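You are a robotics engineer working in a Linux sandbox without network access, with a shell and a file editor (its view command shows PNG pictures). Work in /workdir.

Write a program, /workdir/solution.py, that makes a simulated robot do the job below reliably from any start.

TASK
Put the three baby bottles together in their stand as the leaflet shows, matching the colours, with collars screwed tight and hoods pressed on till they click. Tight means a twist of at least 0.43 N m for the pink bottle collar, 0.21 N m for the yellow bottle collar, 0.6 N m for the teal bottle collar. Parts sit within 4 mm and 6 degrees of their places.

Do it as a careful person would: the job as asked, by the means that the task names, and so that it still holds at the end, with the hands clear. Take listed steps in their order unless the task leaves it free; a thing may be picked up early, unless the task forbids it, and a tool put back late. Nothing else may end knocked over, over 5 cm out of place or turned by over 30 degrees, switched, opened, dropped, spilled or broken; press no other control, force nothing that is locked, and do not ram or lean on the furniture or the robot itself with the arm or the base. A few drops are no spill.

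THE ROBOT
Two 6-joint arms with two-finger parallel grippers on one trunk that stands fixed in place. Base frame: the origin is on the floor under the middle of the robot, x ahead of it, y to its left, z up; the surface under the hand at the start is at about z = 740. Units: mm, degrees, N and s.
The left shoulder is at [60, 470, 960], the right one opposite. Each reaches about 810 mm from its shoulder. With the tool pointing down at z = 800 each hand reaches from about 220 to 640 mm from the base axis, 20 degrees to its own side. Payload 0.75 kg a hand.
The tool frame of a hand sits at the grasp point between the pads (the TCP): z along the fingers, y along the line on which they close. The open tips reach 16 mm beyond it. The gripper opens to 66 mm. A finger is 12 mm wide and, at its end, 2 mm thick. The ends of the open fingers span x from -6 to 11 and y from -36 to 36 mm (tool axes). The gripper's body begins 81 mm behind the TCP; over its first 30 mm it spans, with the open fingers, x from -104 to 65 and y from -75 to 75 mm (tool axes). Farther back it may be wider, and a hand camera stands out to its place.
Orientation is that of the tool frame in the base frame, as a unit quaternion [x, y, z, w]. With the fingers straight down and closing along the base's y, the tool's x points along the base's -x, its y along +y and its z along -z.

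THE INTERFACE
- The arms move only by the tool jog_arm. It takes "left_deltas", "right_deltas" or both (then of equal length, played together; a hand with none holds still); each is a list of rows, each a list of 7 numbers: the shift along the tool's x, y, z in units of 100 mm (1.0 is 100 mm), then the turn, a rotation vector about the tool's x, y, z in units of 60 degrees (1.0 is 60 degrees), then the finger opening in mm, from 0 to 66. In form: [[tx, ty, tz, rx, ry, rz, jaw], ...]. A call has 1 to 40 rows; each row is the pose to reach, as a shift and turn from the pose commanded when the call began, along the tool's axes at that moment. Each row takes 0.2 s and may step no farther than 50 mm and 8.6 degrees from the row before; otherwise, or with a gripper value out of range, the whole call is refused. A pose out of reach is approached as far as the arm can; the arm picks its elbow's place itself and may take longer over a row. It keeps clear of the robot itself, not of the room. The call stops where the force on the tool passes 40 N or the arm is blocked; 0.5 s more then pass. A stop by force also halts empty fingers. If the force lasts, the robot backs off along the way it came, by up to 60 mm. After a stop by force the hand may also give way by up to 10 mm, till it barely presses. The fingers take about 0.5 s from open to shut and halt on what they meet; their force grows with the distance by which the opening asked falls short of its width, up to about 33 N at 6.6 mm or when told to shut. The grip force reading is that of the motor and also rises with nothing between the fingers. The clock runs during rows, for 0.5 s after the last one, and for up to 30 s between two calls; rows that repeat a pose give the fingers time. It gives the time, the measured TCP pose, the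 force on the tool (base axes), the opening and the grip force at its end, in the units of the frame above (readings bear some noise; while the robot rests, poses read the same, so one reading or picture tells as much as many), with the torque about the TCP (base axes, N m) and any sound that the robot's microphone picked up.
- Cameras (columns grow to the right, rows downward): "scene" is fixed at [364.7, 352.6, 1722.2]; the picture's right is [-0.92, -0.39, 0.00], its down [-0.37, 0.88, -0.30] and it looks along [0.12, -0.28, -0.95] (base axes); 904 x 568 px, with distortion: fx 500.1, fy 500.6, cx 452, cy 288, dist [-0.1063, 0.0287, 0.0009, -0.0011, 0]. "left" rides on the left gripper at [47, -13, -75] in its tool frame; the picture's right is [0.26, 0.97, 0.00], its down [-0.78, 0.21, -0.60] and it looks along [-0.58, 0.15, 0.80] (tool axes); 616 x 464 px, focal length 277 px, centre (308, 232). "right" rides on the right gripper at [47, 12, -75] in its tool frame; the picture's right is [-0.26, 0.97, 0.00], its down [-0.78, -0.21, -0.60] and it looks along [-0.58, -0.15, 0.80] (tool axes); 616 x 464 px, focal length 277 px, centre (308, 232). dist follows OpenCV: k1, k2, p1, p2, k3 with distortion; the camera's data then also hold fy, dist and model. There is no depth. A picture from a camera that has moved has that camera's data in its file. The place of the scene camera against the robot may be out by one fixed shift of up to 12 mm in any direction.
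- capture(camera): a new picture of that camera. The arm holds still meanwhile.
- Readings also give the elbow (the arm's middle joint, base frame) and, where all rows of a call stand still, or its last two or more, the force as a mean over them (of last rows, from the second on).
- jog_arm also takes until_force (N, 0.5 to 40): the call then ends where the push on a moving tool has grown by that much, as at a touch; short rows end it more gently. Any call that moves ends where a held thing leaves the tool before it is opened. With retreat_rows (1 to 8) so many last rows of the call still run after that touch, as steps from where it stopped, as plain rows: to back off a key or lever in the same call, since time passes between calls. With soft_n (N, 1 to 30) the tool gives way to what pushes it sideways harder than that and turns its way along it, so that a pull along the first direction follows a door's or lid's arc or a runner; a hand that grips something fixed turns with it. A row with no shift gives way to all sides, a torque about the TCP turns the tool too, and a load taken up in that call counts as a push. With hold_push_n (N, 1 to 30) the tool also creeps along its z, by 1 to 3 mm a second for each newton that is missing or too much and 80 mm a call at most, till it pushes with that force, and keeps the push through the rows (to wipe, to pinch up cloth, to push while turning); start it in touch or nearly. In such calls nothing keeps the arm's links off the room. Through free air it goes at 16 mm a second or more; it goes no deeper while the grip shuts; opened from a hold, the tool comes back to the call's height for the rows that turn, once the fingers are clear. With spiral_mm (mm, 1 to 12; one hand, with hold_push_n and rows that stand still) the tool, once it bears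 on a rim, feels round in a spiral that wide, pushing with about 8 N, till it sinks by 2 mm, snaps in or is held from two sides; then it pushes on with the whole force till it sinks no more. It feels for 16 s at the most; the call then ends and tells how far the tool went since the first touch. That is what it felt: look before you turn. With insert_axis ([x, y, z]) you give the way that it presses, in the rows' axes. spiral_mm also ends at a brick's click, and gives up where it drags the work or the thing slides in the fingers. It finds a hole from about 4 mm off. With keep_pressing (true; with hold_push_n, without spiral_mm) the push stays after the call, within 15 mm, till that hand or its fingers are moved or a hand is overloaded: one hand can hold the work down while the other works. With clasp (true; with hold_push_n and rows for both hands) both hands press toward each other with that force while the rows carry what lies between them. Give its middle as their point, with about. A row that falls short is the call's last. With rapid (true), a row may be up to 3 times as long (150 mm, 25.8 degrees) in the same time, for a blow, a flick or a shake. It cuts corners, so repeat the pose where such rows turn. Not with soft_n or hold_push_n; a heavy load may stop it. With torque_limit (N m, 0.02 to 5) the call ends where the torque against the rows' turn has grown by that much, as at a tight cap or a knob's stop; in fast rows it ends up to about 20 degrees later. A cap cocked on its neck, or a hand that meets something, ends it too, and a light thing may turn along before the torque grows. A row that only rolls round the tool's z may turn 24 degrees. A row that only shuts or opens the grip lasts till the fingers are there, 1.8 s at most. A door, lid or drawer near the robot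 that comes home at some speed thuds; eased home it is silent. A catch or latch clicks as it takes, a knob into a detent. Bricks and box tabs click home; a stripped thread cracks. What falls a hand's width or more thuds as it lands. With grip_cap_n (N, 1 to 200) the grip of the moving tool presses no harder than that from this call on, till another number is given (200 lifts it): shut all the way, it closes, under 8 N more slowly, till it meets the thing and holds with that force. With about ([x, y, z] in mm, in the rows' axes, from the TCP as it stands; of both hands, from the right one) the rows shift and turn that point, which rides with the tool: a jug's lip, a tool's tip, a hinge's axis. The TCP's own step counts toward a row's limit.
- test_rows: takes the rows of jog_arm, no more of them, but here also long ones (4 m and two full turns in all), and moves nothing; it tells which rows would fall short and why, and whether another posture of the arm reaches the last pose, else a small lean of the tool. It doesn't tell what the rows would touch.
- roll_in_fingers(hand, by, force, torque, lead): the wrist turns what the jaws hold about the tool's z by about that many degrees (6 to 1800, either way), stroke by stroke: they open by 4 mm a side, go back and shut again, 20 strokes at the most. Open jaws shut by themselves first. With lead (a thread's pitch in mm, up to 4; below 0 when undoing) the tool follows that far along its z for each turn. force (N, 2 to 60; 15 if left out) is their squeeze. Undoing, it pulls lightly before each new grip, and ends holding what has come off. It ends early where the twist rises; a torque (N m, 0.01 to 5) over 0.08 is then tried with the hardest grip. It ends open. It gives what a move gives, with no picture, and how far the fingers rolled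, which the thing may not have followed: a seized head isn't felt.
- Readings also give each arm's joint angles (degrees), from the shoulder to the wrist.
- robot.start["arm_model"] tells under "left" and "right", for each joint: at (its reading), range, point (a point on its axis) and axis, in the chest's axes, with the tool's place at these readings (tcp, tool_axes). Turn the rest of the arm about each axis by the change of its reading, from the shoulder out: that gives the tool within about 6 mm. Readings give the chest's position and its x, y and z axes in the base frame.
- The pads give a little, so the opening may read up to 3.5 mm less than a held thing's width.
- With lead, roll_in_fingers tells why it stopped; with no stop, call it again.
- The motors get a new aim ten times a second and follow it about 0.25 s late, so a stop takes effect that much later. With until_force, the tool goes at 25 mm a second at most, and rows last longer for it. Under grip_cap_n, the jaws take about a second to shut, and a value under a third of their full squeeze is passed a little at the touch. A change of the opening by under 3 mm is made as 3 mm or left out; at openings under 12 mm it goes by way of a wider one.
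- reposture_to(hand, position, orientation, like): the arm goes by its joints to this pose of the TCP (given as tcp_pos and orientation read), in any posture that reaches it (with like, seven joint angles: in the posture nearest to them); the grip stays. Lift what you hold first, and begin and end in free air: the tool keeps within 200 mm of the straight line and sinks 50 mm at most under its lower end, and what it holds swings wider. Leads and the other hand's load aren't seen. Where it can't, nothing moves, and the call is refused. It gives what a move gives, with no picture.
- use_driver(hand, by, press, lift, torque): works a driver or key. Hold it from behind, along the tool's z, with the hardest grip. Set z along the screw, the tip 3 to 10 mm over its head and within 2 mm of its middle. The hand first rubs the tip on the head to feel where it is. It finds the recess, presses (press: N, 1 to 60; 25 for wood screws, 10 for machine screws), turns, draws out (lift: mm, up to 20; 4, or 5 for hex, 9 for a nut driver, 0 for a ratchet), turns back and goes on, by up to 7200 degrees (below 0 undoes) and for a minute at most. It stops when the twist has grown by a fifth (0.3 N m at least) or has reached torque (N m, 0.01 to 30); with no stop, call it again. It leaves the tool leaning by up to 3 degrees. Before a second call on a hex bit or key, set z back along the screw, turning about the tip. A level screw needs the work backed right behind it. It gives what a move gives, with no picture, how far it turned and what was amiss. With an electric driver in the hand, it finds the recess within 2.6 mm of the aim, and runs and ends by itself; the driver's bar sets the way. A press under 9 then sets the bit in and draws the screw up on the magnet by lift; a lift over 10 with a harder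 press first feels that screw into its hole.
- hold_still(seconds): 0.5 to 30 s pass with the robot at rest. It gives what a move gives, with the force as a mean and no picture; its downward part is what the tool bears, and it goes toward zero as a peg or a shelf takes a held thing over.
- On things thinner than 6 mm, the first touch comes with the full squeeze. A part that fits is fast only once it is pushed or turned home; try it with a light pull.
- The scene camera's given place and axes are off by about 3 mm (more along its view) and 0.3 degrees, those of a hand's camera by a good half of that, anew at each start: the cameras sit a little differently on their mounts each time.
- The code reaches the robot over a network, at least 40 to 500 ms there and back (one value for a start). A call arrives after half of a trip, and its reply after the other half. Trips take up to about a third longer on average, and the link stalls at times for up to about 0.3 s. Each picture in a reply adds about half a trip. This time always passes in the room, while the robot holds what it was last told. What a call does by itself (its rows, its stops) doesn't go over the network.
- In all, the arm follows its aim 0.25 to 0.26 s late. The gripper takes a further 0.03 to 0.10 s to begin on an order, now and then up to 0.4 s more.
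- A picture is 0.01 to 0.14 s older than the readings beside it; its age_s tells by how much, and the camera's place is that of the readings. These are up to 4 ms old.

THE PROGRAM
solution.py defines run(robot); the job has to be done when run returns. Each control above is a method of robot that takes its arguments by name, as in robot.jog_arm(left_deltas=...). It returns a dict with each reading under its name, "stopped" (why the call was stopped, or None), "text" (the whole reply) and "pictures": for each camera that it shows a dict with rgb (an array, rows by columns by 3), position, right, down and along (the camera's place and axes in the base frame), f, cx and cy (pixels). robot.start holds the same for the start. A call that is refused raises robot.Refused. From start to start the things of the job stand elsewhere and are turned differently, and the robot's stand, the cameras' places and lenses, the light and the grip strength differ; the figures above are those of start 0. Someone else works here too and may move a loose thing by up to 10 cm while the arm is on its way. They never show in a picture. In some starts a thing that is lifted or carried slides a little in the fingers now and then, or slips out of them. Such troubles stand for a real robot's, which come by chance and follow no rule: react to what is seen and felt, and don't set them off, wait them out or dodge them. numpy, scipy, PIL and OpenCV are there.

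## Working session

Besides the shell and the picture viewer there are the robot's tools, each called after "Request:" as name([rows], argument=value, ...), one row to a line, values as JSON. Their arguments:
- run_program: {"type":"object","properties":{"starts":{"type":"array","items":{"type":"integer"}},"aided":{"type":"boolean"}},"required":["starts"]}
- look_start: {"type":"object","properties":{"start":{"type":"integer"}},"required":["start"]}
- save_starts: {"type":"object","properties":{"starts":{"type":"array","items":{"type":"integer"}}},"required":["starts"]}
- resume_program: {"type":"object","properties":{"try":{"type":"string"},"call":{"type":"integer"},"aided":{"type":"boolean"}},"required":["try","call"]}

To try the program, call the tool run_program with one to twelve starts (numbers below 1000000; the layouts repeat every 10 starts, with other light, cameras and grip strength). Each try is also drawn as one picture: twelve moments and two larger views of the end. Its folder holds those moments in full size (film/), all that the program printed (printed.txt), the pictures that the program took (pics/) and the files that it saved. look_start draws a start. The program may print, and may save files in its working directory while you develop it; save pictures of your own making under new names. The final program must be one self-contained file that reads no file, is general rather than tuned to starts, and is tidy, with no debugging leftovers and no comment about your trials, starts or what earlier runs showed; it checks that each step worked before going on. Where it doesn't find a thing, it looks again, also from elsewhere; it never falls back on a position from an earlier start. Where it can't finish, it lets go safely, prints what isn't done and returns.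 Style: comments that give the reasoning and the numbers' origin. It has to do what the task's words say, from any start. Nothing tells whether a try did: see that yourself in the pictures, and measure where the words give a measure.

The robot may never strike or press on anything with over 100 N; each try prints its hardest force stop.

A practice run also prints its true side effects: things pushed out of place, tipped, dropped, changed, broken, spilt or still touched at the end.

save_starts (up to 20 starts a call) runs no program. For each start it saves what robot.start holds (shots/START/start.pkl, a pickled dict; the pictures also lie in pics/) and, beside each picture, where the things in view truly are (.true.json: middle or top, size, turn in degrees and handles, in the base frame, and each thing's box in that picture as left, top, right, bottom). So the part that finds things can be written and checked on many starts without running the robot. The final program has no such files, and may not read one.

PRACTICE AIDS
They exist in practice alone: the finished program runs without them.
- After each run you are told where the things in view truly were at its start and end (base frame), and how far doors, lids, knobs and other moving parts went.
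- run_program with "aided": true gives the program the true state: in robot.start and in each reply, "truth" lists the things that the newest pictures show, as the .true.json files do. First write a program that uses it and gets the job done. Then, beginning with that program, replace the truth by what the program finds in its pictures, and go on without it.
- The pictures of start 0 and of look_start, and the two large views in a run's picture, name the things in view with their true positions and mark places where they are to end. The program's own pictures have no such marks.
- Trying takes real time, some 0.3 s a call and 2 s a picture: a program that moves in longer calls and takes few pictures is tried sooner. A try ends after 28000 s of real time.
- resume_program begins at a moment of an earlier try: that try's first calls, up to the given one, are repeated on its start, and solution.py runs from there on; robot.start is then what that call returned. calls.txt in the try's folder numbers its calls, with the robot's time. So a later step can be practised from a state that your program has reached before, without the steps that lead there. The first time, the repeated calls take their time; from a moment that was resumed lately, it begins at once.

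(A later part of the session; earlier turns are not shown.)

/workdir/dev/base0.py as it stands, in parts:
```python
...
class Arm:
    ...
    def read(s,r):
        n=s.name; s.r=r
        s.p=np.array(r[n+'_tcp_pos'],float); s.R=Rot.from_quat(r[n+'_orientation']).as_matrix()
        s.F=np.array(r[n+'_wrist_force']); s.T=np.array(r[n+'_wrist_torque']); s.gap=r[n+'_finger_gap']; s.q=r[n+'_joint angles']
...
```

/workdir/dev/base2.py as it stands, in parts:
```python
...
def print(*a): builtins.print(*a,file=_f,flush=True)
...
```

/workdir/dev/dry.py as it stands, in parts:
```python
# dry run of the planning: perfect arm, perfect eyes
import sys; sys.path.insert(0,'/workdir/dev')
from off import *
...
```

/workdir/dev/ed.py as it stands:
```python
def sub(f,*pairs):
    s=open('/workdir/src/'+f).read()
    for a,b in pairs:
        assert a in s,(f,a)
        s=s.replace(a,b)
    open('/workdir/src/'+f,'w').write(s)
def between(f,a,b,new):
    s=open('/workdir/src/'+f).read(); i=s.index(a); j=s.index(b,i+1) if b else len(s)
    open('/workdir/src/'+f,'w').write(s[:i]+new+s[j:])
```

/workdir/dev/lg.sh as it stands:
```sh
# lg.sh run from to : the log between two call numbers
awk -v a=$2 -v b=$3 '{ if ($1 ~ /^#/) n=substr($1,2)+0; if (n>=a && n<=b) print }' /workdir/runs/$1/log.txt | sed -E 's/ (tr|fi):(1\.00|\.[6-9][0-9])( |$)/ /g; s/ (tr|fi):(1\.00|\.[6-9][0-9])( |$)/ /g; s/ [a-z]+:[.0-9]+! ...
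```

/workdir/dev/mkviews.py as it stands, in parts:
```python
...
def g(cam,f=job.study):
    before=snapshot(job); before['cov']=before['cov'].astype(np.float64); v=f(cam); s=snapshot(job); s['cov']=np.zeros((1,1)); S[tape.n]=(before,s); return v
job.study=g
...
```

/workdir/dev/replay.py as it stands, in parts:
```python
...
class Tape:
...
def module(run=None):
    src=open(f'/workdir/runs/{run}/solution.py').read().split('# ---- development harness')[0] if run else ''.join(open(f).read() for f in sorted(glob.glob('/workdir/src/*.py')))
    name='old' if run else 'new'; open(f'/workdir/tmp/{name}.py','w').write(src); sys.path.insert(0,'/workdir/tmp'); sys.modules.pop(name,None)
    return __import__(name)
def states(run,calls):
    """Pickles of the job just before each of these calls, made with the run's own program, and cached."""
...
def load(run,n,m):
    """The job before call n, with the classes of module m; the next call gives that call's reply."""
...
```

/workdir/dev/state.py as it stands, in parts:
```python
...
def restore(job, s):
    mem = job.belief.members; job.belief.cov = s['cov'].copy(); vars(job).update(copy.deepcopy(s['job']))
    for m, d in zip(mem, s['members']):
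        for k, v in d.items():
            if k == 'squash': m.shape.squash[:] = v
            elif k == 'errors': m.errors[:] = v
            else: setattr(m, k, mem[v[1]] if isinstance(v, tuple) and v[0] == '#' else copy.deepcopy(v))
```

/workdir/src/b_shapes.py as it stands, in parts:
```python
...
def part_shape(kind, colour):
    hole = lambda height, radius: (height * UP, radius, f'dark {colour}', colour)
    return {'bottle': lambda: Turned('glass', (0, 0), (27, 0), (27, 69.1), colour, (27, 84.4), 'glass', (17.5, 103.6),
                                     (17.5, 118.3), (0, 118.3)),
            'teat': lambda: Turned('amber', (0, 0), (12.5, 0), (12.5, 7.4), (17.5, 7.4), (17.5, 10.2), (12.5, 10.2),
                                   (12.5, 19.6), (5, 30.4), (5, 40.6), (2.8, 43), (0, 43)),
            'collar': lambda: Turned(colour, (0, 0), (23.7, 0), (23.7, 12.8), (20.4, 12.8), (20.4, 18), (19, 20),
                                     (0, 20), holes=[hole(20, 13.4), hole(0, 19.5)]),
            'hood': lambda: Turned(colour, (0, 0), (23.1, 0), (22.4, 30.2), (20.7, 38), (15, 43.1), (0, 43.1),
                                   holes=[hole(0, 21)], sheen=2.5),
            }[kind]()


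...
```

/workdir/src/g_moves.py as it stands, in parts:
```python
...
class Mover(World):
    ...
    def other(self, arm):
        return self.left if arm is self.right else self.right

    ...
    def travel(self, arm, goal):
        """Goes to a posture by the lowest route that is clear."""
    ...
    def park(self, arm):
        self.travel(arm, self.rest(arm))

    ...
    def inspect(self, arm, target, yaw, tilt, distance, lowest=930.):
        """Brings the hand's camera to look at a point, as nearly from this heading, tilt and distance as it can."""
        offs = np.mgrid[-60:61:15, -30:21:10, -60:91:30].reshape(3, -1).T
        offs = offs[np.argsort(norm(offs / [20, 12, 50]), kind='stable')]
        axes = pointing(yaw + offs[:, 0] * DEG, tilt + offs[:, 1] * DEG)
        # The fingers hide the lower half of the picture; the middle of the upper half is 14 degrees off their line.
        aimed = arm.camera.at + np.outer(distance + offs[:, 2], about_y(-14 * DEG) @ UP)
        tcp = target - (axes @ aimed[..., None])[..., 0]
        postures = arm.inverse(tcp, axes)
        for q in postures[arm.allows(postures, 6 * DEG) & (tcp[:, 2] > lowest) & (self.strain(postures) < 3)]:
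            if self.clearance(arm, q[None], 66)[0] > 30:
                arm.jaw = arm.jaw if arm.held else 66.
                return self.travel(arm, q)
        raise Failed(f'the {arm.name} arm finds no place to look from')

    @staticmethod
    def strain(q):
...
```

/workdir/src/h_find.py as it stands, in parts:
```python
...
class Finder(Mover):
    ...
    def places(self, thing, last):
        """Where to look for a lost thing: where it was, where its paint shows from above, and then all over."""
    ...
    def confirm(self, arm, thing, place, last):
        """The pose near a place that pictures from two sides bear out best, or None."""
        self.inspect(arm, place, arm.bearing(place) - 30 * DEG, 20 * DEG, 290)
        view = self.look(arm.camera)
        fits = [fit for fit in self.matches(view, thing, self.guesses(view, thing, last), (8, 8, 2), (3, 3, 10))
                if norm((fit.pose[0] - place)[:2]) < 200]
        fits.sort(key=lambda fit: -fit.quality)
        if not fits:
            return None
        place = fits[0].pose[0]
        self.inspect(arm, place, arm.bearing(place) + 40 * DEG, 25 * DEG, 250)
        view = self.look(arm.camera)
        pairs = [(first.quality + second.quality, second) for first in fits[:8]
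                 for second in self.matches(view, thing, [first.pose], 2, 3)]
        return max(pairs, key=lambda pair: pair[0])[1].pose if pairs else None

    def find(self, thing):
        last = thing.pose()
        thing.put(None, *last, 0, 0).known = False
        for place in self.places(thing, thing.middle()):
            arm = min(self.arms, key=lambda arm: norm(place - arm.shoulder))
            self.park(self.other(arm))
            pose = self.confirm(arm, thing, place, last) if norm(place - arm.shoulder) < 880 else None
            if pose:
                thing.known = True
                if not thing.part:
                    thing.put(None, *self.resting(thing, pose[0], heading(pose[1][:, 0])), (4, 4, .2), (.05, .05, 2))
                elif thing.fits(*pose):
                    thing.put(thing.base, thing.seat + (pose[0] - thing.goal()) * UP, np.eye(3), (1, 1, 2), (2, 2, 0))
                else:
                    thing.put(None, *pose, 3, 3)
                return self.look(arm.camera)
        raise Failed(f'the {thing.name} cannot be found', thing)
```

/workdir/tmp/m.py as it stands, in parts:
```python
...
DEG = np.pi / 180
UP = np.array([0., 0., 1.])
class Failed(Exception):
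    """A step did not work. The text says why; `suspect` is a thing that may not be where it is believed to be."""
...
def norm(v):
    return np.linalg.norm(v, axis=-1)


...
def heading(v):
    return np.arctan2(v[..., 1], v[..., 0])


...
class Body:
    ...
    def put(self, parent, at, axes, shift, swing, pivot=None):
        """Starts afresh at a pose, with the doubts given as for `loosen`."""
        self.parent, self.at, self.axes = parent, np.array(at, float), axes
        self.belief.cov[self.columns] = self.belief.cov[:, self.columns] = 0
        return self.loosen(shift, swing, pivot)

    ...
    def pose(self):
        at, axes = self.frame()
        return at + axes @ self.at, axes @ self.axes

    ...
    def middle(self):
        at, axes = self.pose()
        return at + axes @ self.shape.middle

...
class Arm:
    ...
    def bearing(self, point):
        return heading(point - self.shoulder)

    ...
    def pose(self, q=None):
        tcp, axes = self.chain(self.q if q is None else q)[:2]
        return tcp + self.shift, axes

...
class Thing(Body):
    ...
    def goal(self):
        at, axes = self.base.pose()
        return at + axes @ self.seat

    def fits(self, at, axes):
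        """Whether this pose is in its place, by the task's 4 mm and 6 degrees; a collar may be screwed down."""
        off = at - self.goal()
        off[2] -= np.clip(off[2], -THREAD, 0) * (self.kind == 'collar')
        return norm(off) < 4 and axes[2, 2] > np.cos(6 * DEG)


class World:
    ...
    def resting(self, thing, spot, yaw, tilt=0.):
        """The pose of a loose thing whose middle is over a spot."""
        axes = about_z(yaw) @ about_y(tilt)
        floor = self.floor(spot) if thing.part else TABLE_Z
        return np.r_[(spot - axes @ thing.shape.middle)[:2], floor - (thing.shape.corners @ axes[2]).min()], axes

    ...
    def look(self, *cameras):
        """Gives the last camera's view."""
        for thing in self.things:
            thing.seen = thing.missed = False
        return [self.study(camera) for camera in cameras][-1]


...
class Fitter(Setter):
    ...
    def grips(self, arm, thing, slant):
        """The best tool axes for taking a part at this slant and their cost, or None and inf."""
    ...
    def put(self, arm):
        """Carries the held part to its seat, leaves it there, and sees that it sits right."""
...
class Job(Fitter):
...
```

View /workdir/runs/033_start7/film.png

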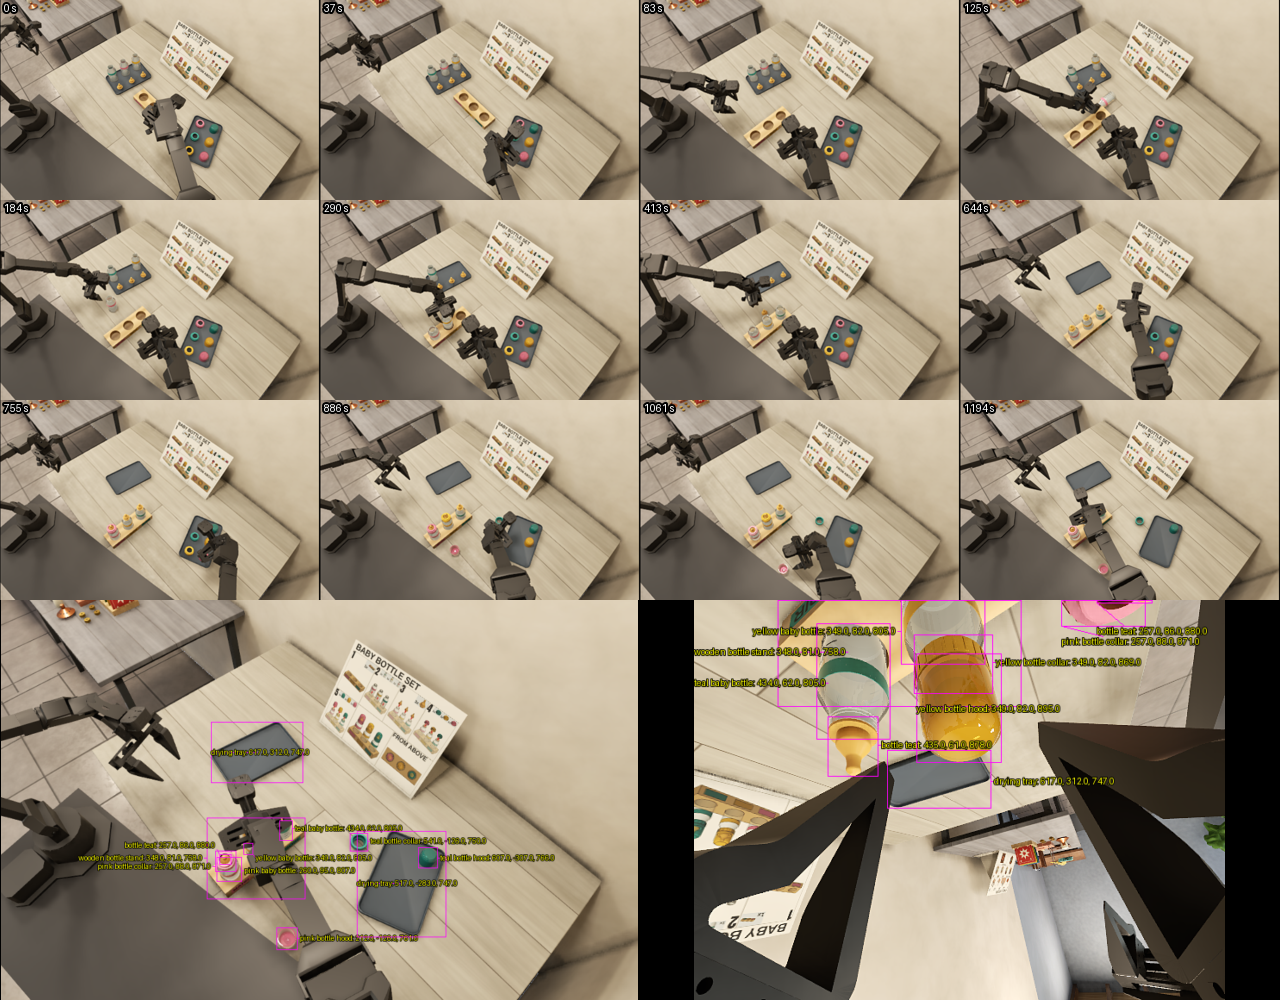

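```bash
cd /workdir && sh dev/lg.sh 033_start7 393 404 200 | grep look; sh dev/lg.sh 033_start7 415 473 200 | grep "look\|==\|!!\|cap\|push" | cut -c1-150; ls runs/033_start7/ov | tr '\n' ' ' | cut -c1-2000 | grep -o "39[0-9]\|4[0-7][0-9]" | tr '\n' ' '; cat src/e_vision.py
```

```text
#396 look right 0.2s yh:.99 ph:.98 te:.96 th:.97 st:.72(0.3,5.0,-0.1)
#398 look right 0.1s tr:1.00 st:.86(0.3,4.9,-0.1)
#399 look right 0.2s tc:.92(-0.1,5.9,-2.5)<176.1/180> st:.75(0.2,4.9,-0.1)
#401 look right 0.2s yh:.99 ph:1.00(0.2,4.9,-0.1) th:.95
#403 look right 0.1s tr:1.00
#404 look right 0.1s tc:.88(0.1,6.0,-3.6)<176.1/180> 
#415 R t=888 n=3 (443.1,-192.3,840.9) q6=79 F(-2,-2,2) T(-0.13,0.05,-0.08) gap 64.0 cap200 
== find pink hood #415
#418 look right 0.2s st:.89(0.2,4.9,-0.1) tc:.82 tb:.92 yh:.99 th:.98
#420 look right 0.2s st:.92(0.2,4.9,-0.1) tc:.77 th:.96 yh:.99
#422 look scene 0.3s st:.77(0.3,5.1,-0.1) pc:.90 yc:.96 tc:.74 yh:.93 th:.96 te:.93 pb:.86 yb:.79 tb:.81
#424 look right 0.3s st:.91(0.3,5.1,-0.1) yc:.98 yb:.88 yh:.98 tb:.91 te:.96 te:.86 th:.95
#426 look right 0.2s st:.93(0.3,5.1,-0.1) yb:.82 pb:.84 yc:.76 pc:.81 te:.74 te:.91
#427 look right 0.2s st:.97(0.2,5.0,-0.1) ph:.70(-0.5,12.5,-1.1)<2.2/180> yb:.83 pb:.84 yc:.79 pc:.87 te:.78 te:.90
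== take right pink hood #428
#430 look right 0.3s st:.95(0.2,5.3,-0.1) ph:.67(0.8,9.0,3.7)<4.1/180> pb:.77 pc:.91 yc:.95 yb:.86 te:.93 te:.84
#432 look right 0.2s ph:.60(1.1,8.7,4.3)<4.5/180> pb:.81 st:.82(0.2,5.4,-0.1) pc:.82 yb:.91 yc:.62 te:.73
#434 R t=931 n=3 (263.3,-21.1,773.8) q6=-90 F(-0,-1,2) T(-0.09,0.16,0.17) gap 42.6 cap11 
== put right pink hood #435
#437 look right 0.4s ph:.49!451/2(0.5,7.2,2.8)<0.9/177> yc:.97 pc:.89 yb:.79 te:1.00 tb:.88 te:.81 st:.67(0.1,5.3,-0.1) 
#438 look left 0.4s st:.97(0.1,5.3,-0.1) pc:.96 yc:.98 yb:.93 tb:.95 te:.98 ph:.78(-0.1,4.8,5.7)<5.6/177> pb:.94 te:.95 yh:.99 te:.82 th:.98
#448 look right 0.4s ph:.41!406/4(-1.0,1.8,-2.5)<0.4/130> yc:.93 yb:.78 pc:.92 te:.95(0.1,5.3,-0.1) te:1.00 tb:.98
#449 look left 0.4s st:.93(0.1,5.3,-0.1) ph:.39!109/3(-1.1,1.7,-0.5)<0.3/128> yc:.97 yb:.93 tb:.96 te:.98 pc:.99 yh:.99 te:.84 th:.99(5.9,19.8,-1.5)<0
!! FAILED put the pink hood is not in the fingers as it was
== free_hands #449
== set_down right pink hood #450
#453 R t=971 n=24 (266.1,-76.4,768.4) q6=-116 F(-3,-4,7) T(-0.01,0.19,0.14) gap 42.2 {'hold_push_n': 2} 
#454 R t=973 n=3 (267.0,-76.4,767.9) q6=-116 F(-2,-2,3) T(0.01,0.23,0.10) gap 64.0 cap200 
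== find pink hood #455
#458 look right 0.3s st:.93(0.1,5.3,-0.1) tb:.92 te:.92 tc:.79 yc:.99 yb:.87 yh:.97 te:.77
#460 look right 0.3s tc:.85 st:.89(0.1,5.3,-0.1) pc:.81 yb:.89 te:.78 pb:.72 yc:.82 tb:.88 te:.84(5.9,20.8,-1.5)<0.3/8>
#461 look right 0.3s tc:.86 st:.91(0.2,5.0,-0.1) ph:.74(-2.2,13.5,1.0)<1.8/180> pc:.82 yb:.87 te:.77 pb:.66 yc:.83 tb:.89 te:.84(6.0,20.4,-1.6)<0.3/8>
== take right pink hood #462
#464 look right 0.3s ph:.00!354/0(64.8,33.4,1.0)<1.8/180> st:.88(0.2,5.0,-0.1) pb:.67 yc:.91 yb:.86 pc:.84 te:.87(6.0,20.4,-1.6)<0.3/8>
!! FAILED take the pink hood is not where it was
== free_hands #464
== find pink hood #464
#467 look right 0.3s st:.94(0.2,5.1,-0.1) tb:.92 te:.94 tc:.79 yc:.97 yh:.94
#469 look right 0.2s st:.96(0.2,5.0,-0.1) pc:.81 pb:.86 yb:.94 yc:.72 te:.84(6.0,20.4,-1.6)<0.4/8> 
#470 look right 0.3s ph:.64(-3.6,13.8,-0.9)<6.9/180> st:.98(0.3,4.8,-0.1) pc:.81 pb:.80 yb:.93 yc:.74 te:.83(6.0,20.0,-1.6)<0.4/8> 
== take right pink hood #471
#473 look right 0.1s ph:.34!357/4(-3.6,13.8,-0.9)<6.9/180> st:.81(0.2,4.8,-0.1)
!! FAILED take the pink hood is not where it was
== free_hands #473
== find pink hood #473
396 398 399 401 403 404 407 409 418 420 422 424 426 427 430 432 437 438 448 449 458 460 461 464 467 469 470 473 476 478 479 

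# ------------------------------------------------------------------------------------------------------ pictures

CONTRAST = np.array([.15, 1., 1.])  # shading changes brightness far more than hue, so brightness counts little


def likeness(looks, paint):
    """1 for a pixel that looks like the paint, 0 for one that does not. Light bleaches a hue, and shade deepens it."""
    paint, chroma = LOOKS[paint], looks[..., 1:]
    strength = np.sum(chroma * paint[..., 1:], axis=-1) / (norm(paint[..., 1:]) ** 2 + 1e-6)
    nearest = paint[..., 1:] * np.clip(strength, np.clip(.35 - looks[..., 0], .15, .45), 2.2)[..., None]
    off = norm(chroma - nearest) / (.08 + .2 * norm(nearest))
    return np.exp(-.5 * (off ** 2 + (looks[..., 0] - paint[..., 0]) ** 2))


class Camera(Body):
    def __init__(self, robot, belief, name, arm=None):
        super().__init__(belief, name)
        picture = robot.start['pictures'][name]
        at, axes = arm.pose() if arm else (np.zeros(3), np.eye(3))
        view = turn(turn_vector(np.transpose([picture[key] for key in ('right', 'down', 'along')])))
        # The stated errors of the mounts; the scene camera has a shift of up to 12 mm on top.
        self.put(arm, (picture['position'] - at) @ axes, axes.T @ view, *(([1.3, 1.3, 2.2], .15) if arm else (7., .3)))
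        self.whites = []            # the table's colour in its pictures so far


class Edges:
    """Points on a thing's visible edges: in its own frame, with their normals in the picture, paints and weights."""

    def __init__(self, points, normals, inside, outside, weights, faint, sheen):
        self.points, self.normals, self.inside, self.outside, self.weights = points, normals, inside, outside, weights
        self.faint, self.sheen = faint, sheen


class View:
    """One picture, with the means to fit the models of things to it."""
    BORDER = 60                     # room for what straightening the lens pushes outward

    def __init__(self, camera, picture, solids):
        self.camera, self.solids = camera, solids
        rgb, self.valid = picture['rgb'], np.ones(picture['rgb'].shape[:2], np.uint8)
        self.focal = np.array([picture['f'], picture.get('fy', picture['f'])])
        self.centre = np.array([picture['cx'], picture['cy']]) - .5
        if picture.get('dist') is not None:
            lens = lambda centre: np.r_[np.c_[np.diag(self.focal), centre], [[0, 0, 1]]]
            maps = cv2.initUndistortRectifyMap(lens(self.centre), np.array(picture['dist']), None,
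                                               lens(self.centre + self.BORDER),
                                               tuple(n + 2 * self.BORDER for n in rgb.shape[1::-1]), cv2.CV_32FC1)
            rgb, self.valid = cv2.remap(rgb, *maps, cv2.INTER_CUBIC), cv2.remap(self.valid, *maps, cv2.INTER_NEAREST)
            self.centre = self.centre + self.BORDER
        self.valid = cv2.erode(self.valid, np.ones((11, 11)), borderType=cv2.BORDER_CONSTANT, borderValue=0)
        self.rgb = cv2.GaussianBlur(rgb.astype(np.float32), (0, 0), .7)
        self.refresh()
        # 200 is a well lit table; the 12 keeps the grain of dark pixels from passing for colour.
        logs = np.log((self.rgb * (200 / self.white()).astype(np.float32) + 12) / 212)
        self.looks = np.dstack([logs.mean(2), logs[..., 0] - logs[..., 1], logs[..., 2] - logs[..., 1]])

    def refresh(self):
        self.eye, self.axes = self.camera.pose()
        self.scene = self.solids()

    def white(self):
        """The bare table's colour, which takes out the camera's cast and exposure."""
        pixels = np.mgrid[8:self.rgb.shape[1]:16, 8:self.rgb.shape[0]:16].reshape(2, -1).T
        depth, paint, _ = self.trace(pixels)
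        spots = self.eye + self.rays(pixels) * np.minimum(depth, 1e4)[:, None]
        near = (spots[:, 0] > 200) & (spots[:, 0] < 680) & (abs(spots[:, 1]) < 500)
        colours = self.sample(self.rgb, pixels)[(paint == PAINT['table']) & near & self.shows(pixels)]
        if len(colours) > 100 or not self.camera.whites:
            colours = colours if len(colours) > 10 else self.rgb.reshape(-1, 3)
            self.camera.whites.append(np.median(colours[colours.sum(1) >= np.median(colours.sum(1))], axis=0) * .96)
        return np.median(self.camera.whites[-7:], axis=0)

    def project(self, points):
        local = (points - self.eye) @ self.axes
        return local[..., :2] / np.maximum(local[..., 2:], 5) * self.focal + self.centre

    def rays(self, pixels):
        return unit(np.c_[(pixels - self.centre) / self.focal, np.ones(len(pixels))]) @ self.axes.T

    def shows(self, pixels):
        return self.sample(self.valid, pixels, cv2.INTER_NEAREST) > 0

    @staticmethod
    def sample(image, pixels, how=cv2.INTER_LINEAR):
        grid = np.asarray(pixels, np.float32).reshape((-1,) + pixels.shape[-2:])
        values = cv2.remap(image, grid, None, how, borderMode=cv2.BORDER_REPLICATE)
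        return values.reshape(pixels.shape[:-1] + image.shape[2:])

    def trace(self, pixels, instead=None):
        """Depth, paint and owner of what the model has at these pixels; `instead` is a solid in another place."""
        rays = self.rays(pixels)
        depth, paint = np.full(len(rays), np.inf), np.full(len(rays), PAINT['table'])
        owners = np.full(len(rays), None)
        scene = [solid for solid in self.scene if solid[3] is not instead[3]] + [instead] if instead else self.scene
        for shape, at, axes, owner in scene:
            middle = at + axes @ shape.middle - self.eye
            near = np.flatnonzero(middle @ middle - np.maximum(rays @ middle, 0) ** 2 < shape.radius ** 2)
            if len(near):
                far, skin = shape.hit((self.eye - at) @ axes, rays[near] @ axes)
                first = far < depth[near]
                depth[near[first]], paint[near[first]], owners[near[first]] = far[first], skin[first], owner
        return depth, paint, owners

    def edges(self, thing, at, axes):
        """The edges that the thing would show at this pose, or None."""
        parts, squash = [], thing.shape.squash
        for points, steps, inside, outside, counts in thing.shape.edges((self.eye - at) @ axes / squash):
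            k = np.broadcast_to(counts, len(points))
            parts.append((points[k] * squash, steps[k] * squash,
                          np.full(k.sum(), PAINT[inside]), np.full(k.sum(), PAINT.get(outside, BEHIND))))
        local, steps, inside, outside = map(np.concatenate, zip(*parts))
        points = at + local @ axes.T
        pixels = self.project(points)
        keep = ((points - self.eye) @ self.axes[:, 2] > 20) & self.shows(pixels)
        if keep.sum() < 4:
            return None
        local, steps, inside, outside, points, pixels = (a[keep] for a in (local, steps, inside, outside, points, pixels))
        along = (self.project(points + .1 * steps @ axes.T) - pixels) * 10
        normals = unit(along[:, ::-1] * [-1, 1])
        traced = self.trace(np.vstack([pixels, pixels - 2 * normals, pixels + 2.5 * normals]),
                            (thing.shape, at, axes, thing))
        depth, paint, owners = (a.reshape(3, -1) for a in traced)
        behind = depth - norm(points - self.eye)
        keep = ((behind[0] > -3) & (owners[1] == thing) & (paint[1] == inside)
                & np.where(outside == BEHIND, behind[2] > -3, (paint[2] == outside) & (owners[2] == thing)))
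        # In front of another part of its own colour, a part stands out only by the shadow that it casts.
        faint = (paint[2] == inside) & (owners[2] != thing)
        outside = np.where(faint, SHADED[inside], paint[2])
        # A point counts by the stretch of edge it stands for, and by the contrast to be expected there.
        contrast = np.sqrt((LOOKS[inside] - LOOKS[outside]) ** 2 @ CONTRAST)
        weights = np.minimum(norm(along) / 4, 1.5) * np.minimum(contrast / .3, 1)
        weights[(inside == PAINT['glass']) & (outside != PAINT[thing.paint])] *= .4
        keep &= contrast > .05
        if keep.sum() < 4:
            return None
        sheen = thing.shape.sheen * self.focal[0] / norm(points - self.eye)
        return Edges(*(a[keep] for a in (local, normals, inside, outside, weights, faint, sheen)))

    def response(self, edges, pixels, reach=2.):
        """For pixels[edge point, place]: from 0 to 1, how like the expected edge the picture is there."""
        inner = self.sample(self.looks, pixels - (np.maximum(edges.sheen, reach)[:, None] * edges.normals)[:, None])
        outer = self.sample(self.looks, pixels + reach * edges.normals[:, None])
        expected = LOOKS[edges.inside] - LOOKS[edges.outside]
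        probe = expected * CONTRAST / (expected ** 2 @ CONTRAST)[:, None]
        share = ((inner - outer) @ probe[:, :, None])[..., 0]
        share = np.where(edges.inside[:, None] == PAINT['glass'], abs(share), share)    # glass is lighter or darker
        return np.clip(3 * share - .2, 0, 1) * np.minimum(1.5 * likeness(inner, edges.inside[:, None]), 1)

    def slopes(self, points, middle):
        """Pixels per shift of, and turn about, `middle`: [point, pixel axis, 6]."""
        local = (points - self.eye) @ self.axes
        shift = (self.axes.T[:2] - (local[:, :2] / local[:, 2:])[..., None] * self.axes[:, 2])
        shift = shift * (self.focal / local[:, 2:])[..., None]
        return np.concatenate([shift, np.cross((points - middle)[:, None], shift)], axis=2)

    def scatter(self, edges, at, axes, middle, root):
        """Tries poses drawn from the doubt (root @ root.T), and narrows down on the best. Gives its twist."""
        some = slice(None, None, 1 + len(edges.points) // 90)
        few = Edges(*(a[some] for a in vars(edges).values()))
        points = at + few.points @ axes.T
        pixels, slopes = self.project(points), self.slopes(points, middle) @ root
        best, spread, random = np.zeros(6), 1.3 * np.eye(6), np.random.default_rng(0)
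        for _ in range(5):
            blur = np.sqrt(np.mean(norm(slopes @ spread) ** 2))
            if blur < 1:
                break
            tries = best + random.normal(size=(int(np.clip(30 * blur ** 2, 150, 2500)), 6)) @ spread.T
            tries[0] = best
            found = self.response(few, pixels[:, None] + (slopes @ tries.T).swapaxes(1, 2), np.clip(blur / 4, 2, 4))
            order = np.argsort(.01 * norm(tries) ** 2 - few.weights @ found / few.weights.sum())
            best = tries[order[0]]
            spread = np.linalg.cholesky(.3 * np.cov(tries[order[:12]].T) + .06 * spread @ spread.T)
        return root @ best

    def snap(self, edges, pixels, reach):
        """Looks along each normal for the edge. Gives where it is and how sure that is."""
        steps = np.arange(-reach - 1, reach + 1.01, .5)
        line = pixels[:, None] + steps[:, None] * edges.normals[:, None]
        colours = self.sample(self.rgb, line)
        sharp, like = norm(colours[:, 2:] - colours[:, :-2]), self.response(edges, line[:, 1:-1])
        peaks = (sharp[:, 1:-1] >= sharp[:, :-2]) & (sharp[:, 1:-1] >= sharp[:, 2:])
        merit = peaks * (np.sqrt(sharp) * like)[:, 1:-1] * np.exp(-.5 * (steps[2:-2] / reach) ** 2)
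        rows, k = np.arange(len(pixels)), merit.argmax(1) + 1
        a, b, c = (sharp[rows, k + i] for i in (-1, 0, 1))
        place = steps[k + 1] + np.clip(.25 * (a - c) / np.minimum(a - 2 * b + c, -1e-3), -.5, .5)
        return pixels + place[:, None] * edges.normals, like[rows, k] * np.minimum(b / 6, 1) * (merit.max(1) > 0)

    def misses(self, fit, at, axes):
        return np.sum((fit.pixels - self.project(at + fit.points @ axes.T)) * fit.normals, axis=1)

    def evidence(self, fit, at, axes, middle):
        """Information matrix and vector of a fit on the thing's twist about `middle`."""
        slopes = np.sum(self.slopes(at + fit.points @ axes.T, middle) * fit.normals[..., None], axis=1)
        weighted = slopes.T * fit.trust
        return weighted @ slopes, weighted @ self.misses(fit, at, axes)

    def vagueness(self, thing, middle):
        """What no number of edge points can average out: the model's errors and a third of a pixel."""
        sigma = np.hypot(thing.shape.vagueness, norm(middle - self.eye) / self.focal[0] / 3)
        return np.diag(np.repeat([sigma, sigma / thing.shape.radius], 3) ** 2)

    def fit(self, thing, at, axes, doubt):
        """Fits the thing near a pose; `doubt` is the covariance of a twist about its middle. None if it is hidden."""
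        middle = at + axes @ thing.shape.middle
        moved = lambda twist: (middle + twist[:3] + turn(twist[3:]) @ (at - middle), turn(twist[3:]) @ axes)
        doubt = doubt + self.vagueness(thing, middle)
        fit = self.edges(thing, at, axes)
        if not fit:
            return None
        twist = self.scatter(fit, at, axes, middle, np.linalg.cholesky(doubt))
        for reach in (4, 3, 2):
            fit = self.edges(thing, *moved(twist)) if reach != 3 and twist.any() else fit
            if not fit:
                return None
            here, turned = moved(twist)
            fit.pixels, fit.sure = self.snap(fit, self.project(here + fit.points @ turned.T), reach)
            for _ in range(2):
                # An edge point is good to a third of the reach; those that stray farther are weighted down.
                misses, slack = self.misses(fit, *moved(twist)), reach / 3
                fit.trust = fit.weights * fit.sure / (slack + misses ** 2 / (4 * slack)) ** 2
                matrix, vector = self.evidence(fit, *moved(twist), middle + twist[:3])
                twist = np.linalg.solve(np.eye(6) + doubt @ matrix, doubt @ (vector + matrix @ twist))
        # Glass alone is no proof: only the band tells one bottle from another.
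        plain = fit.weights * ~fit.faint
        telling = plain * ((fit.inside != PAINT['glass']) | (fit.outside == PAINT[thing.paint]))
        fit.thing, fit.pose, fit.extent = thing, moved(twist), 4 * telling.sum()
        shown = fit.sure / (1 + (misses / 1.8) ** 4)
        fit.quality = min(weights @ shown / (weights.sum() + 1e-6) for weights in (telling, plain))
        fit.surprise = np.sqrt(twist @ np.linalg.solve(doubt, twist))
        return fit

    def fill(self, fit):
        """How far the picture has the thing's own colour within the outline; this tells a hood from a collar."""
        thing, (at, axes) = fit.thing, fit.pose
        corners = self.project(at + thing.shape.corners @ axes.T)
        pixels = corners.min(0) + np.ptp(corners, axis=0) * np.mgrid[:1:24j, :1:24j].reshape(2, -1).T
        _, paint, owners = self.trace(pixels, (thing.shape, at, axes, thing))
        own = (owners == thing) & (paint == PAINT[thing.paint]) & self.shows(pixels)
        like = likeness(self.sample(self.looks, pixels), PAINT[thing.paint])[own]
        return np.minimum(2.5 * like, 1).sum() / (own.sum() + 1e-6)

    def spots(self, paint, height, size):
        """Likely places of a patch of a paint and size at a height, as (position, yaw), the best first."""
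        cell, corner = 4., np.array([180., -620.])
        grid = np.mgrid[:170, :310].transpose(1, 2, 0) * cell + corner
        points = np.dstack([grid, np.full(grid.shape[:2], height)])
        pixels = self.project(points)
        seen = self.shows(pixels) & ((points - self.eye) @ self.axes[:, 2] > 20)
        looks = self.sample(self.looks, pixels)
        plan = seen * likeness(looks, PAINT[paint]) * (1 - likeness(looks, PAINT['table']))
        span = int(norm(np.array(size)) / 2 / cell) + 5
        offsets = np.mgrid[-span:span + 1, -span:span + 1].transpose(1, 2, 0) * cell
        yaws, scores = np.arange(0, 180, 5 if size[0] != size[1] else 180) * DEG, []
        for yaw in yaws:
            out = (abs(offsets @ about_z(yaw)[:2, :2]) - np.array(size) / 2).max(2)
            patch, border = (out < 0) & (out > -25), (out > 4) & (out < 16)
            scores.append(cv2.filter2D(plan, -1, patch / patch.sum() - border / border.sum()))
        score, yaw = np.max(scores, axis=0), yaws[np.argmax(scores, axis=0)]
        peaks = np.argwhere((score == cv2.dilate(score, np.ones((11, 11)))) & (score > .04) & seen)
        return [(points[i, j], yaw[i, j]) for i, j in sorted(peaks, key=lambda p: -score[tuple(p)])]
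```

```bash
cd /workdir && cat dev/mont.py dev/replay.py dev/off.py; cd runs/033_start7/ov && python3 ../../../dev/mont.py /workdir/tmp/m.png 3 0.8 399.jpg 404.jpg 424.jpg 427.jpg 430.jpg 461.jpg
```

```text
import sys
from PIL import Image, ImageDraw
def mont(files,out,cols=3,scale=1.0,crop=None):
    ims=[Image.open(f).convert('RGB') for f in files]
    if crop: ims=[i.crop(crop) for i in ims]
    ims=[i.resize((int(i.width*scale),int(i.height*scale)),Image.LANCZOS) for i in ims]
    w=max(i.width for i in ims); h=max(i.height for i in ims)
    W=Image.new('RGB',(w*cols,h*((len(ims)+cols-1)//cols)))
    for j,i in enumerate(ims):
        ImageDraw.Draw(i).text((3,3),files[j].split('/')[-1],fill=(255,0,255))
        W.paste(i,((j%cols)*w,(j//cols)*h))
    W.save(out)
if __name__=='__main__':
    mont(sys.argv[4:],sys.argv[1],int(sys.argv[2]),float(sys.argv[3]))
# replays a run's replies through its own (or the current) program up to a call; gives the job as it stood before that call
import pickle,sys,glob,time,cv2,numpy as np,types,os
np.set_printoptions(suppress=True,precision=2,linewidth=220)
class Stop(BaseException): pass
def decode(r,run):
    r=dict(r)
    if r.get('pictures'): r['pictures']={k:{**v,'rgb':cv2.imread(sorted(glob.glob(f'/workdir/runs/{run}/pics/*.png'),key=lambda f:int(os.path.basename(f).split('_')[0]))[v['rgb']])[...,::-1].copy() if isinstance(v['rgb'],int) else cv2.imdecode(v['rgb'],1)} for k,v in r['pictures'].items()}
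    return r
class Tape:
    class Refused(Exception): pass
    def __init__(s,run): s.run=run; s.start,s.calls=pickle.load(open(f'/workdir/runs/{run}/calls.pkl','rb')); s.n=0; s.stop=10**9; s.hook=None
    def __getattr__(s,name):
        def call(**kw):
            if s.n>=min(s.stop-1,len(s.calls)): raise Stop
            nm,k,r=s.calls[s.n]
            if nm!=name or kw.get('camera')!=k.get('camera'): print('deviates at',s.n+1); raise Stop
            s.n+=1
            if s.hook: s.hook(s.n)
            return decode(r,s.run)
        return call
def module(run=None):
    src=open(f'/workdir/runs/{run}/solution.py').read().split('# ---- development harness')[0] if run else ''.join(open(f).read() for f in sorted(glob.glob('/workdir/src/*.py')))
    name='old' if run else 'new'; open(f'/workdir/tmp/{name}.py','w').write(src); sys.path.insert(0,'/workdir/tmp'); sys.modules.pop(name,None)
    return __import__(name)
def states(run,calls):
    """Pickles of the job just before each of these calls, made with the run's own program, and cached."""
    path=lambda n:f'/workdir/runs/{run}/state{n}.pkl'
    need=[n for n in calls if not os.path.exists(path(n))]
    if need:
        m=module(run); tape=Tape(run); tape.stop=max(need)+1; job=m.Job(tape)
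        class P(pickle.Pickler):
            def persistent_id(s,o): return 'tape' if o is tape else 'TABLE' if o is m.TABLE else 'PLATFORM' if o is m.PLATFORM else None
        def hook(n):
            if n in need:
                with open(path(n),'wb') as f: P(f).dump(job)
        tape.hook=hook
        try: job.run()
        except (Stop,m.Failed): pass
def load(run,n,m):
    """The job before call n, with the classes of module m; the next call gives that call's reply."""
    states(run,[n]); tape=Tape(run); tape.n=n-1
    class U(pickle.Unpickler):
        def persistent_load(s,k): return tape if k=='tape' else getattr(m,k)
        def find_class(s,mod,name): return getattr(m,name) if mod=='old' else super().find_class(mod,name)
    job=U(open(f'/workdir/runs/{run}/state{n}.pkl','rb')).load()
    for a in job.arms:
        a.errors=a.errors.copy(); a.offset,a.sag,a.play,a.shift=np.split(a.errors,[6,12,18])
    return job
def camera(job,n):
    return {'scene':job.overhead,'left':job.left.camera,'right':job.right.camera}[job.robot.calls[n-1][1]['camera']]
def draw(view,fits,sc=1):
    im=cv2.resize(np.clip(view.rgb,0,255).astype(np.uint8),None,fx=sc,fy=sc,interpolation=cv2.INTER_CUBIC)
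    for th,f in fits.items():
        if not f: continue
        at,ax=f.pose; u=view.project(at+f.points@ax.T); e=abs(np.sum((f.pixels-u)*f.normals,1))
        for p,ok in zip(u,(e<1.2)&(f.sure>.3)): cv2.circle(im,tuple((((p+.5)*sc-.5)*8).astype(int).tolist()),8,(0,255,0) if ok else (255,0,0),-1,shift=3)
        cv2.putText(im,f'{f.quality:.2f}',tuple((u.mean(0)*sc).astype(int).tolist()),0,.4,(0,0,255),1)
    return im
import pickle,sys,glob,time,cv2,numpy as np
np.set_printoptions(suppress=True,precision=1,linewidth=220)
def source(files='abcdef'): return ''.join(open(f).read() for f in sorted(glob.glob('/workdir/src/*.py')) if f.split('/')[-1][0] in files)
open('/workdir/tmp/m.py','w').write(source('abcdefghijk')) ; sys.path.insert(0,'/workdir/tmp')
import m; from m import *
class Fake:
    class Refused(Exception): pass
    def __init__(s,start): s.start=start
    def capture(s,camera): return s.next
def decode(r):
    r=dict(r); r['pictures']={k:{**v,'rgb':cv2.imdecode(v['rgb'],1)} for k,v in r['pictures'].items()}; return r
def truth_of(th,tr):
    c=[t for t in tr if (th.name.split()[-1]==t['name'].split()[-1]) and (th.paint not in COLOURS or th.paint in t['name'])]
    return min(c,key=lambda t:norm(np.array(t['centre'])-th.point())) if c else None
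def draw(view,fits,sc=1):
    im=cv2.resize(np.clip(view.rgb,0,255).astype(np.uint8),None,fx=sc,fy=sc,interpolation=cv2.INTER_CUBIC)
    for th,f in fits.items():
        if not f: continue
        at,ax=th.pose(); u=view.project(at+f.points@ax.T); e=abs(np.sum((f.pixels-u)*f.normals,1))
        for p,ok in zip(u,(e<1.2)&(f.sure>.3)): cv2.circle(im,tuple((((p+.5)*sc-.5)*8).astype(int)),8,(0,255,0) if ok else (255,0,0),-1,shift=3)
        cv2.putText(im,f'{f.quality:.2f}',tuple((u.mean(0)*sc).astype(int)),0,.4,(0,0,255),1)
    return im
def short(th): return ''.join(w[0] for w in th.name.split()) if ' ' in th.name else th.name[:2]
def replay(path,show=False,keep=None,hook=None):
    st,calls=pickle.load(open(path,'rb')); rb=Fake(st); w=World(rb); tr={}; n=0; ims=[]
    for name,kw,r in calls:
        if name!='capture':
            for a in w.arms: a.note(r)
            continue
        rb.next=decode(r); cam={'scene':w.overhead,'left':w.left.camera,'right':w.right.camera}[kw['camera']]
        for t in r['truth']: tr[t['name'],round(t['centre'][0]/30),round(t['centre'][1]/30)]=t
        t0=time.time(); v=w.look(cam); w.discover(v)
        if hook: hook(w,v)
        if show: print(n,kw['camera'][0],f'{time.time()-t0:.1f}s',' '.join(f"{short(t)}:{f.quality:.2f}/{f.surprise:.1f}{'' if getattr(f,'good',1) else '!%d'%f.extent}" for t,f in v.fits.items() if f))
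        if keep and n in keep: ims.append(draw(v,v.fits))
        n+=1
    return w,list(tr.values()),ims
def report(w,tr):
    P=[(t,np.array(truth_of(t,tr)['centre'][:2])) for t in w.things if t.known and truth_of(t,tr)]
    A=np.array([t.point()[:2] for t,_ in P]); B=np.array([p for _,p in P]); a,b=A-A.mean(0),B-B.mean(0)
    ang=np.arctan2(np.sum(a[:,0]*b[:,1]-a[:,1]*b[:,0]),np.sum(a*b)); E=a@about_z(ang)[:2,:2].T-b
    print('shift',A.mean(0)-B.mean(0),f'{ang/DEG:.2f}','missing',[t.name for t in w.things if not t.known],' '.join(f'{short(t)}{norm(e):.1f}' for (t,_),e in zip(P,E)))
if __name__=='__main__':
    keep=[int(k) for k in sys.argv[2].split(',')] if len(sys.argv)>2 else None
    for s in sys.argv[1].split(','):
        w,tr,ims=replay(f'/workdir/runs/014_start{s}/calls.pkl',keep is not None,keep); report(w,tr)
        if keep:
            for a in w.arms: print(a.name,a.offset/DEG,a.sag/DEG*1000,a.shift,a.camera.at)
            ims=[cv2.resize(i,(616,464)) if i.shape[1]!=616 else i for i in ims]; ims+=[ims[0]*0]*(-len(ims)%3)
            cv2.imwrite('/workdir/tmp/a.png',np.vstack([np.hstack(ims[k:k+3]) for k in range(0,len(ims),3)])[...,::-1])
```

View /workdir/tmp/m.png

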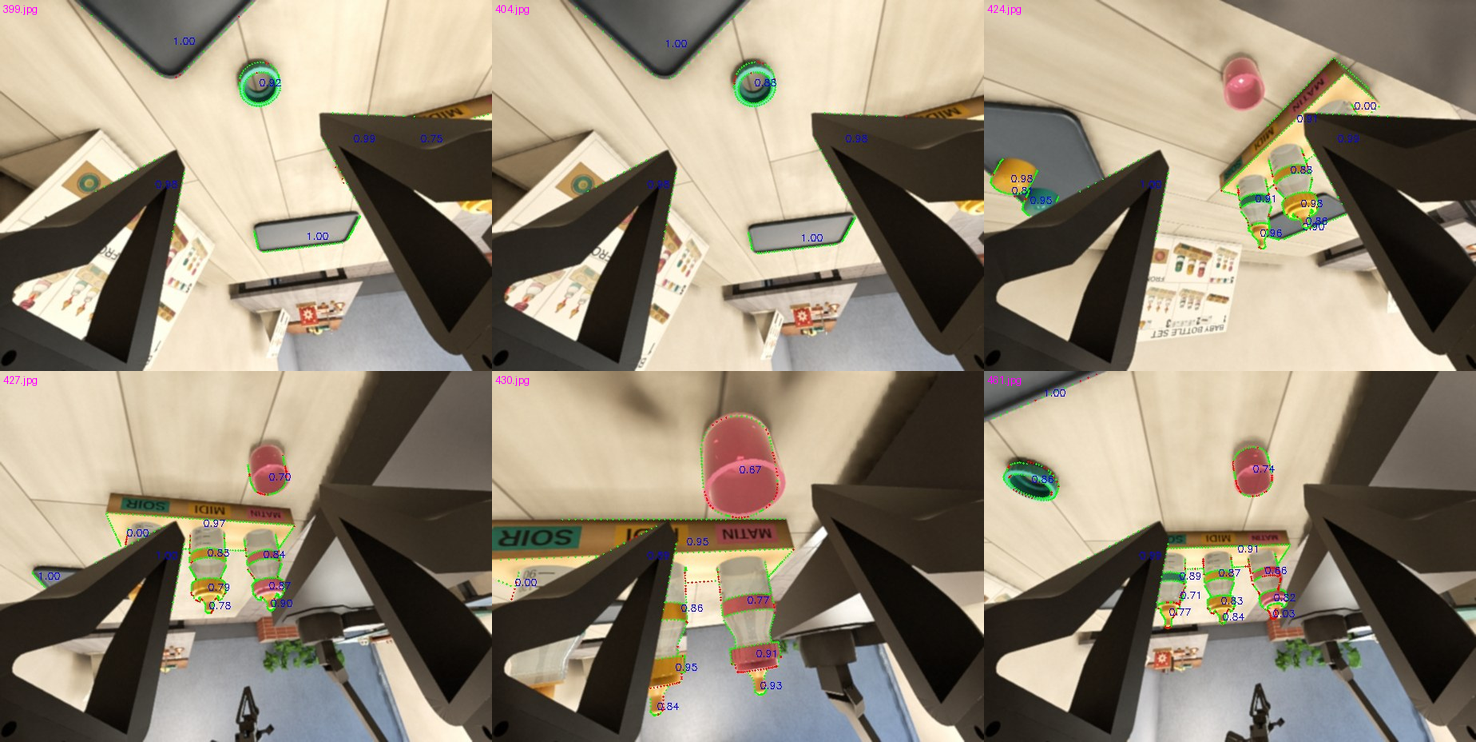

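```bash
cd /workdir && export OMP_NUM_THREADS=1 && python3 - <<'E'
exec(open('dev/ed.py').read())
sub('b_shapes.py',("""(15, 43.1), (0, 43.1),
                                   holes=[hole(0, 21)], sheen=2.5),""","""(15, 43.1), (0, 43.1),
                                   sheen=2.5),"""))
between('h_find.py','    def find(self',None,'''    def settle(self, thing, at, axes):
        """Enters a thing that was found: on its seat or at rest where its pose is near to that, else as it is."""
        thing.known = True
        if not thing.part:
            return thing.put(None, *self.resting(thing, at, heading(axes[:, 0])), (4, 4, .2), (.05, .05, 2))
        if thing.fits(at, axes):
            return thing.put(thing.base, thing.seat + (at - thing.goal()) * UP, np.eye(3), (1, 1, 2), (2, 2, 0))
        for tilt in (0, *thing.FALLEN[thing.kind]):
            rest = self.resting(thing, at + axes @ thing.shape.middle, heading(axes[:, 2]), tilt * DEG)
            if norm(rest[0] - at) < 6 and rest[1][:, 2] @ axes[:, 2] > np.cos(7 * DEG):
                return thing.put(None, *rest, (3, 3, .3), (.5, .5, 3))
        return thing.put(None, at, axes, 3, 3)

    def find(self, thing):
        last = thing.pose()
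        thing.put(None, *last, 0, 0).known = False
        for place in self.places(thing, thing.middle()):
            arm = min(self.arms, key=lambda arm: norm(place - arm.shoulder))
            self.park(self.other(arm))
            if pose := self.confirm(arm, thing, place, last):
                self.settle(thing, *pose)
                return self.look(arm.camera)
        raise Failed(f'the {thing.name} cannot be found', thing)
''')
sub('h_find.py',("""        self.inspect(arm, place, arm.bearing(place) - 30 * DEG, 20 * DEG, 290)
        view""","""        if not self.inspect(arm, place, arm.bearing(place) - 30 * DEG, 20 * DEG, 290):
            return None
        view"""))
sub('g_moves.py',('''        """Brings the hand's camera to look at a point, as nearly from this heading, tilt and distance as it can."""''',
'''        """Brings the hand's camera to look at a point, as nearly from this heading, tilt and distance as it can.

        Gives whether there was such a place; if not, the hand stays where it is.
        """'''),
("""                return self.travel(arm, q)
        raise Failed(f'the {arm.name} arm finds no place to look from')
""","""                self.travel(arm, q)
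                return True
        return False
"""))
E
cat > dev/offline.py <<'E'
# restores a snapshot of a dev run into the current program, and plays the run's replies from there
import sys; sys.path.insert(0,'/workdir/dev')
from replay import *
m=module(); exec(open('/workdir/dev/state.py').read())
def at(run,n):
    tape=Tape(run); job=m.Job(tape); restore(job,pickle.load(open(f'/workdir/runs/{run}/states.pkl','rb'))[1][n]); tape.n=n
    for a in job.arms:
        for f in a.fingers: f.at[1]=f.shape.side*a.gap/2
    return job
E
cat > tmp/t.py <<'E'
import sys; sys.path.insert(0,'/workdir/dev')
from offline import *
om=m.Job.matches
def matches(s,view,th,poses,*a):
    r=list(om(s,view,th,poses,*a)); print('   ',s.robot.n,[(round(f.quality,2),round(np.degrees(np.arccos(f.pose[1][2,2])))) for f in sorted(r,key=lambda f:-f.quality)[:6]]); return r
m.Job.matches=matches
for n,k,c in ((393,'collars','teal'),(415,'hoods','pink'),(455,'hoods','pink'),(464,'hoods','pink')):
    j=at('033_start7',n); th=getattr(j,k)[c]
    for a in j.arms: a.held=None
    try: j.find(th)
    except Stop: print('stop')
    print(n,th.middle(),np.degrees(np.arccos(th.pose()[1][2,2])),[(a.name,s,round(j.grips(a,th,s)[1],1)) for a in j.arms for s in j.CROSSWISE+j.STEEP if j.grips(a,th,s)[0] is not None])
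E
python3 tmp/t.py | sed 's/np.float64//g' | cut -c1-200
```

```text
    396 [((0.97), 177), ((0.67), 88), ((0.66), 8), ((0.61), 93)]
    398 [((0.9), 176)]
    398 []
    398 [((0.63), 6)]
    398 []
393 [ 540.7  -120.97  749.97] 179.53384459140483 [('right', -130, (5.1)), ('right', 140, (7.1)), ('right', -145, (3.5)), ('right', 150, (7.1))]
    418 []
    420 []
    424 [((0.74), 176), ((0.68), 3), ((0.61), 88)]
    426 [((0.87), 173)]
    426 [((0.76), 2)]
    426 []
415 [261.05 -26.47 758.25] 170.243217609668 [('right', -130, (5.0)), ('right', 140, (7.3)), ('right', -145, (4.1)), ('right', 150, (7.5))]
    458 [((0.85), 176), ((0.84), 1), ((0.8), 94), ((0.79), 2), ((0.72), 90), ((0.72), 96)]
    460 [((0.91), 178)]
    460 [((0.8), 4)]
    460 []
    460 [((0.79), 3)]
    460 []
    460 []
    460 []
    460 []
455 [ 278.52 -100.3   761.44] 179.88067361294742 [('left', -145, (1.4)), ('left', 150, (6.6)), ('right', -130, (3.3)), ('right', 140, (2.8)), ('right', -145, (3.2)), ('right', 150, (1.9))]
    467 [((0.9), 172), ((0.73), 95), ((0.68), 5), ((0.65), 89), ((0.64), 85), ((0.62), 91)]
    469 [((0.72), 175)]
    469 []
    469 [((0.73), 5)]
    469 [((0.71), 86)]
    469 []
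    469 []
    469 []
464 [ 212.01 -120.74  761.53] 179.885853846824 [('left', 140, (5.7)), ('left', -145, (5.8)), ('left', 150, (8.3)), ('right', -130, (3.3)), ('right', 140, (1.9)), ('right', -145, (3.8)), ('right', 150,
```

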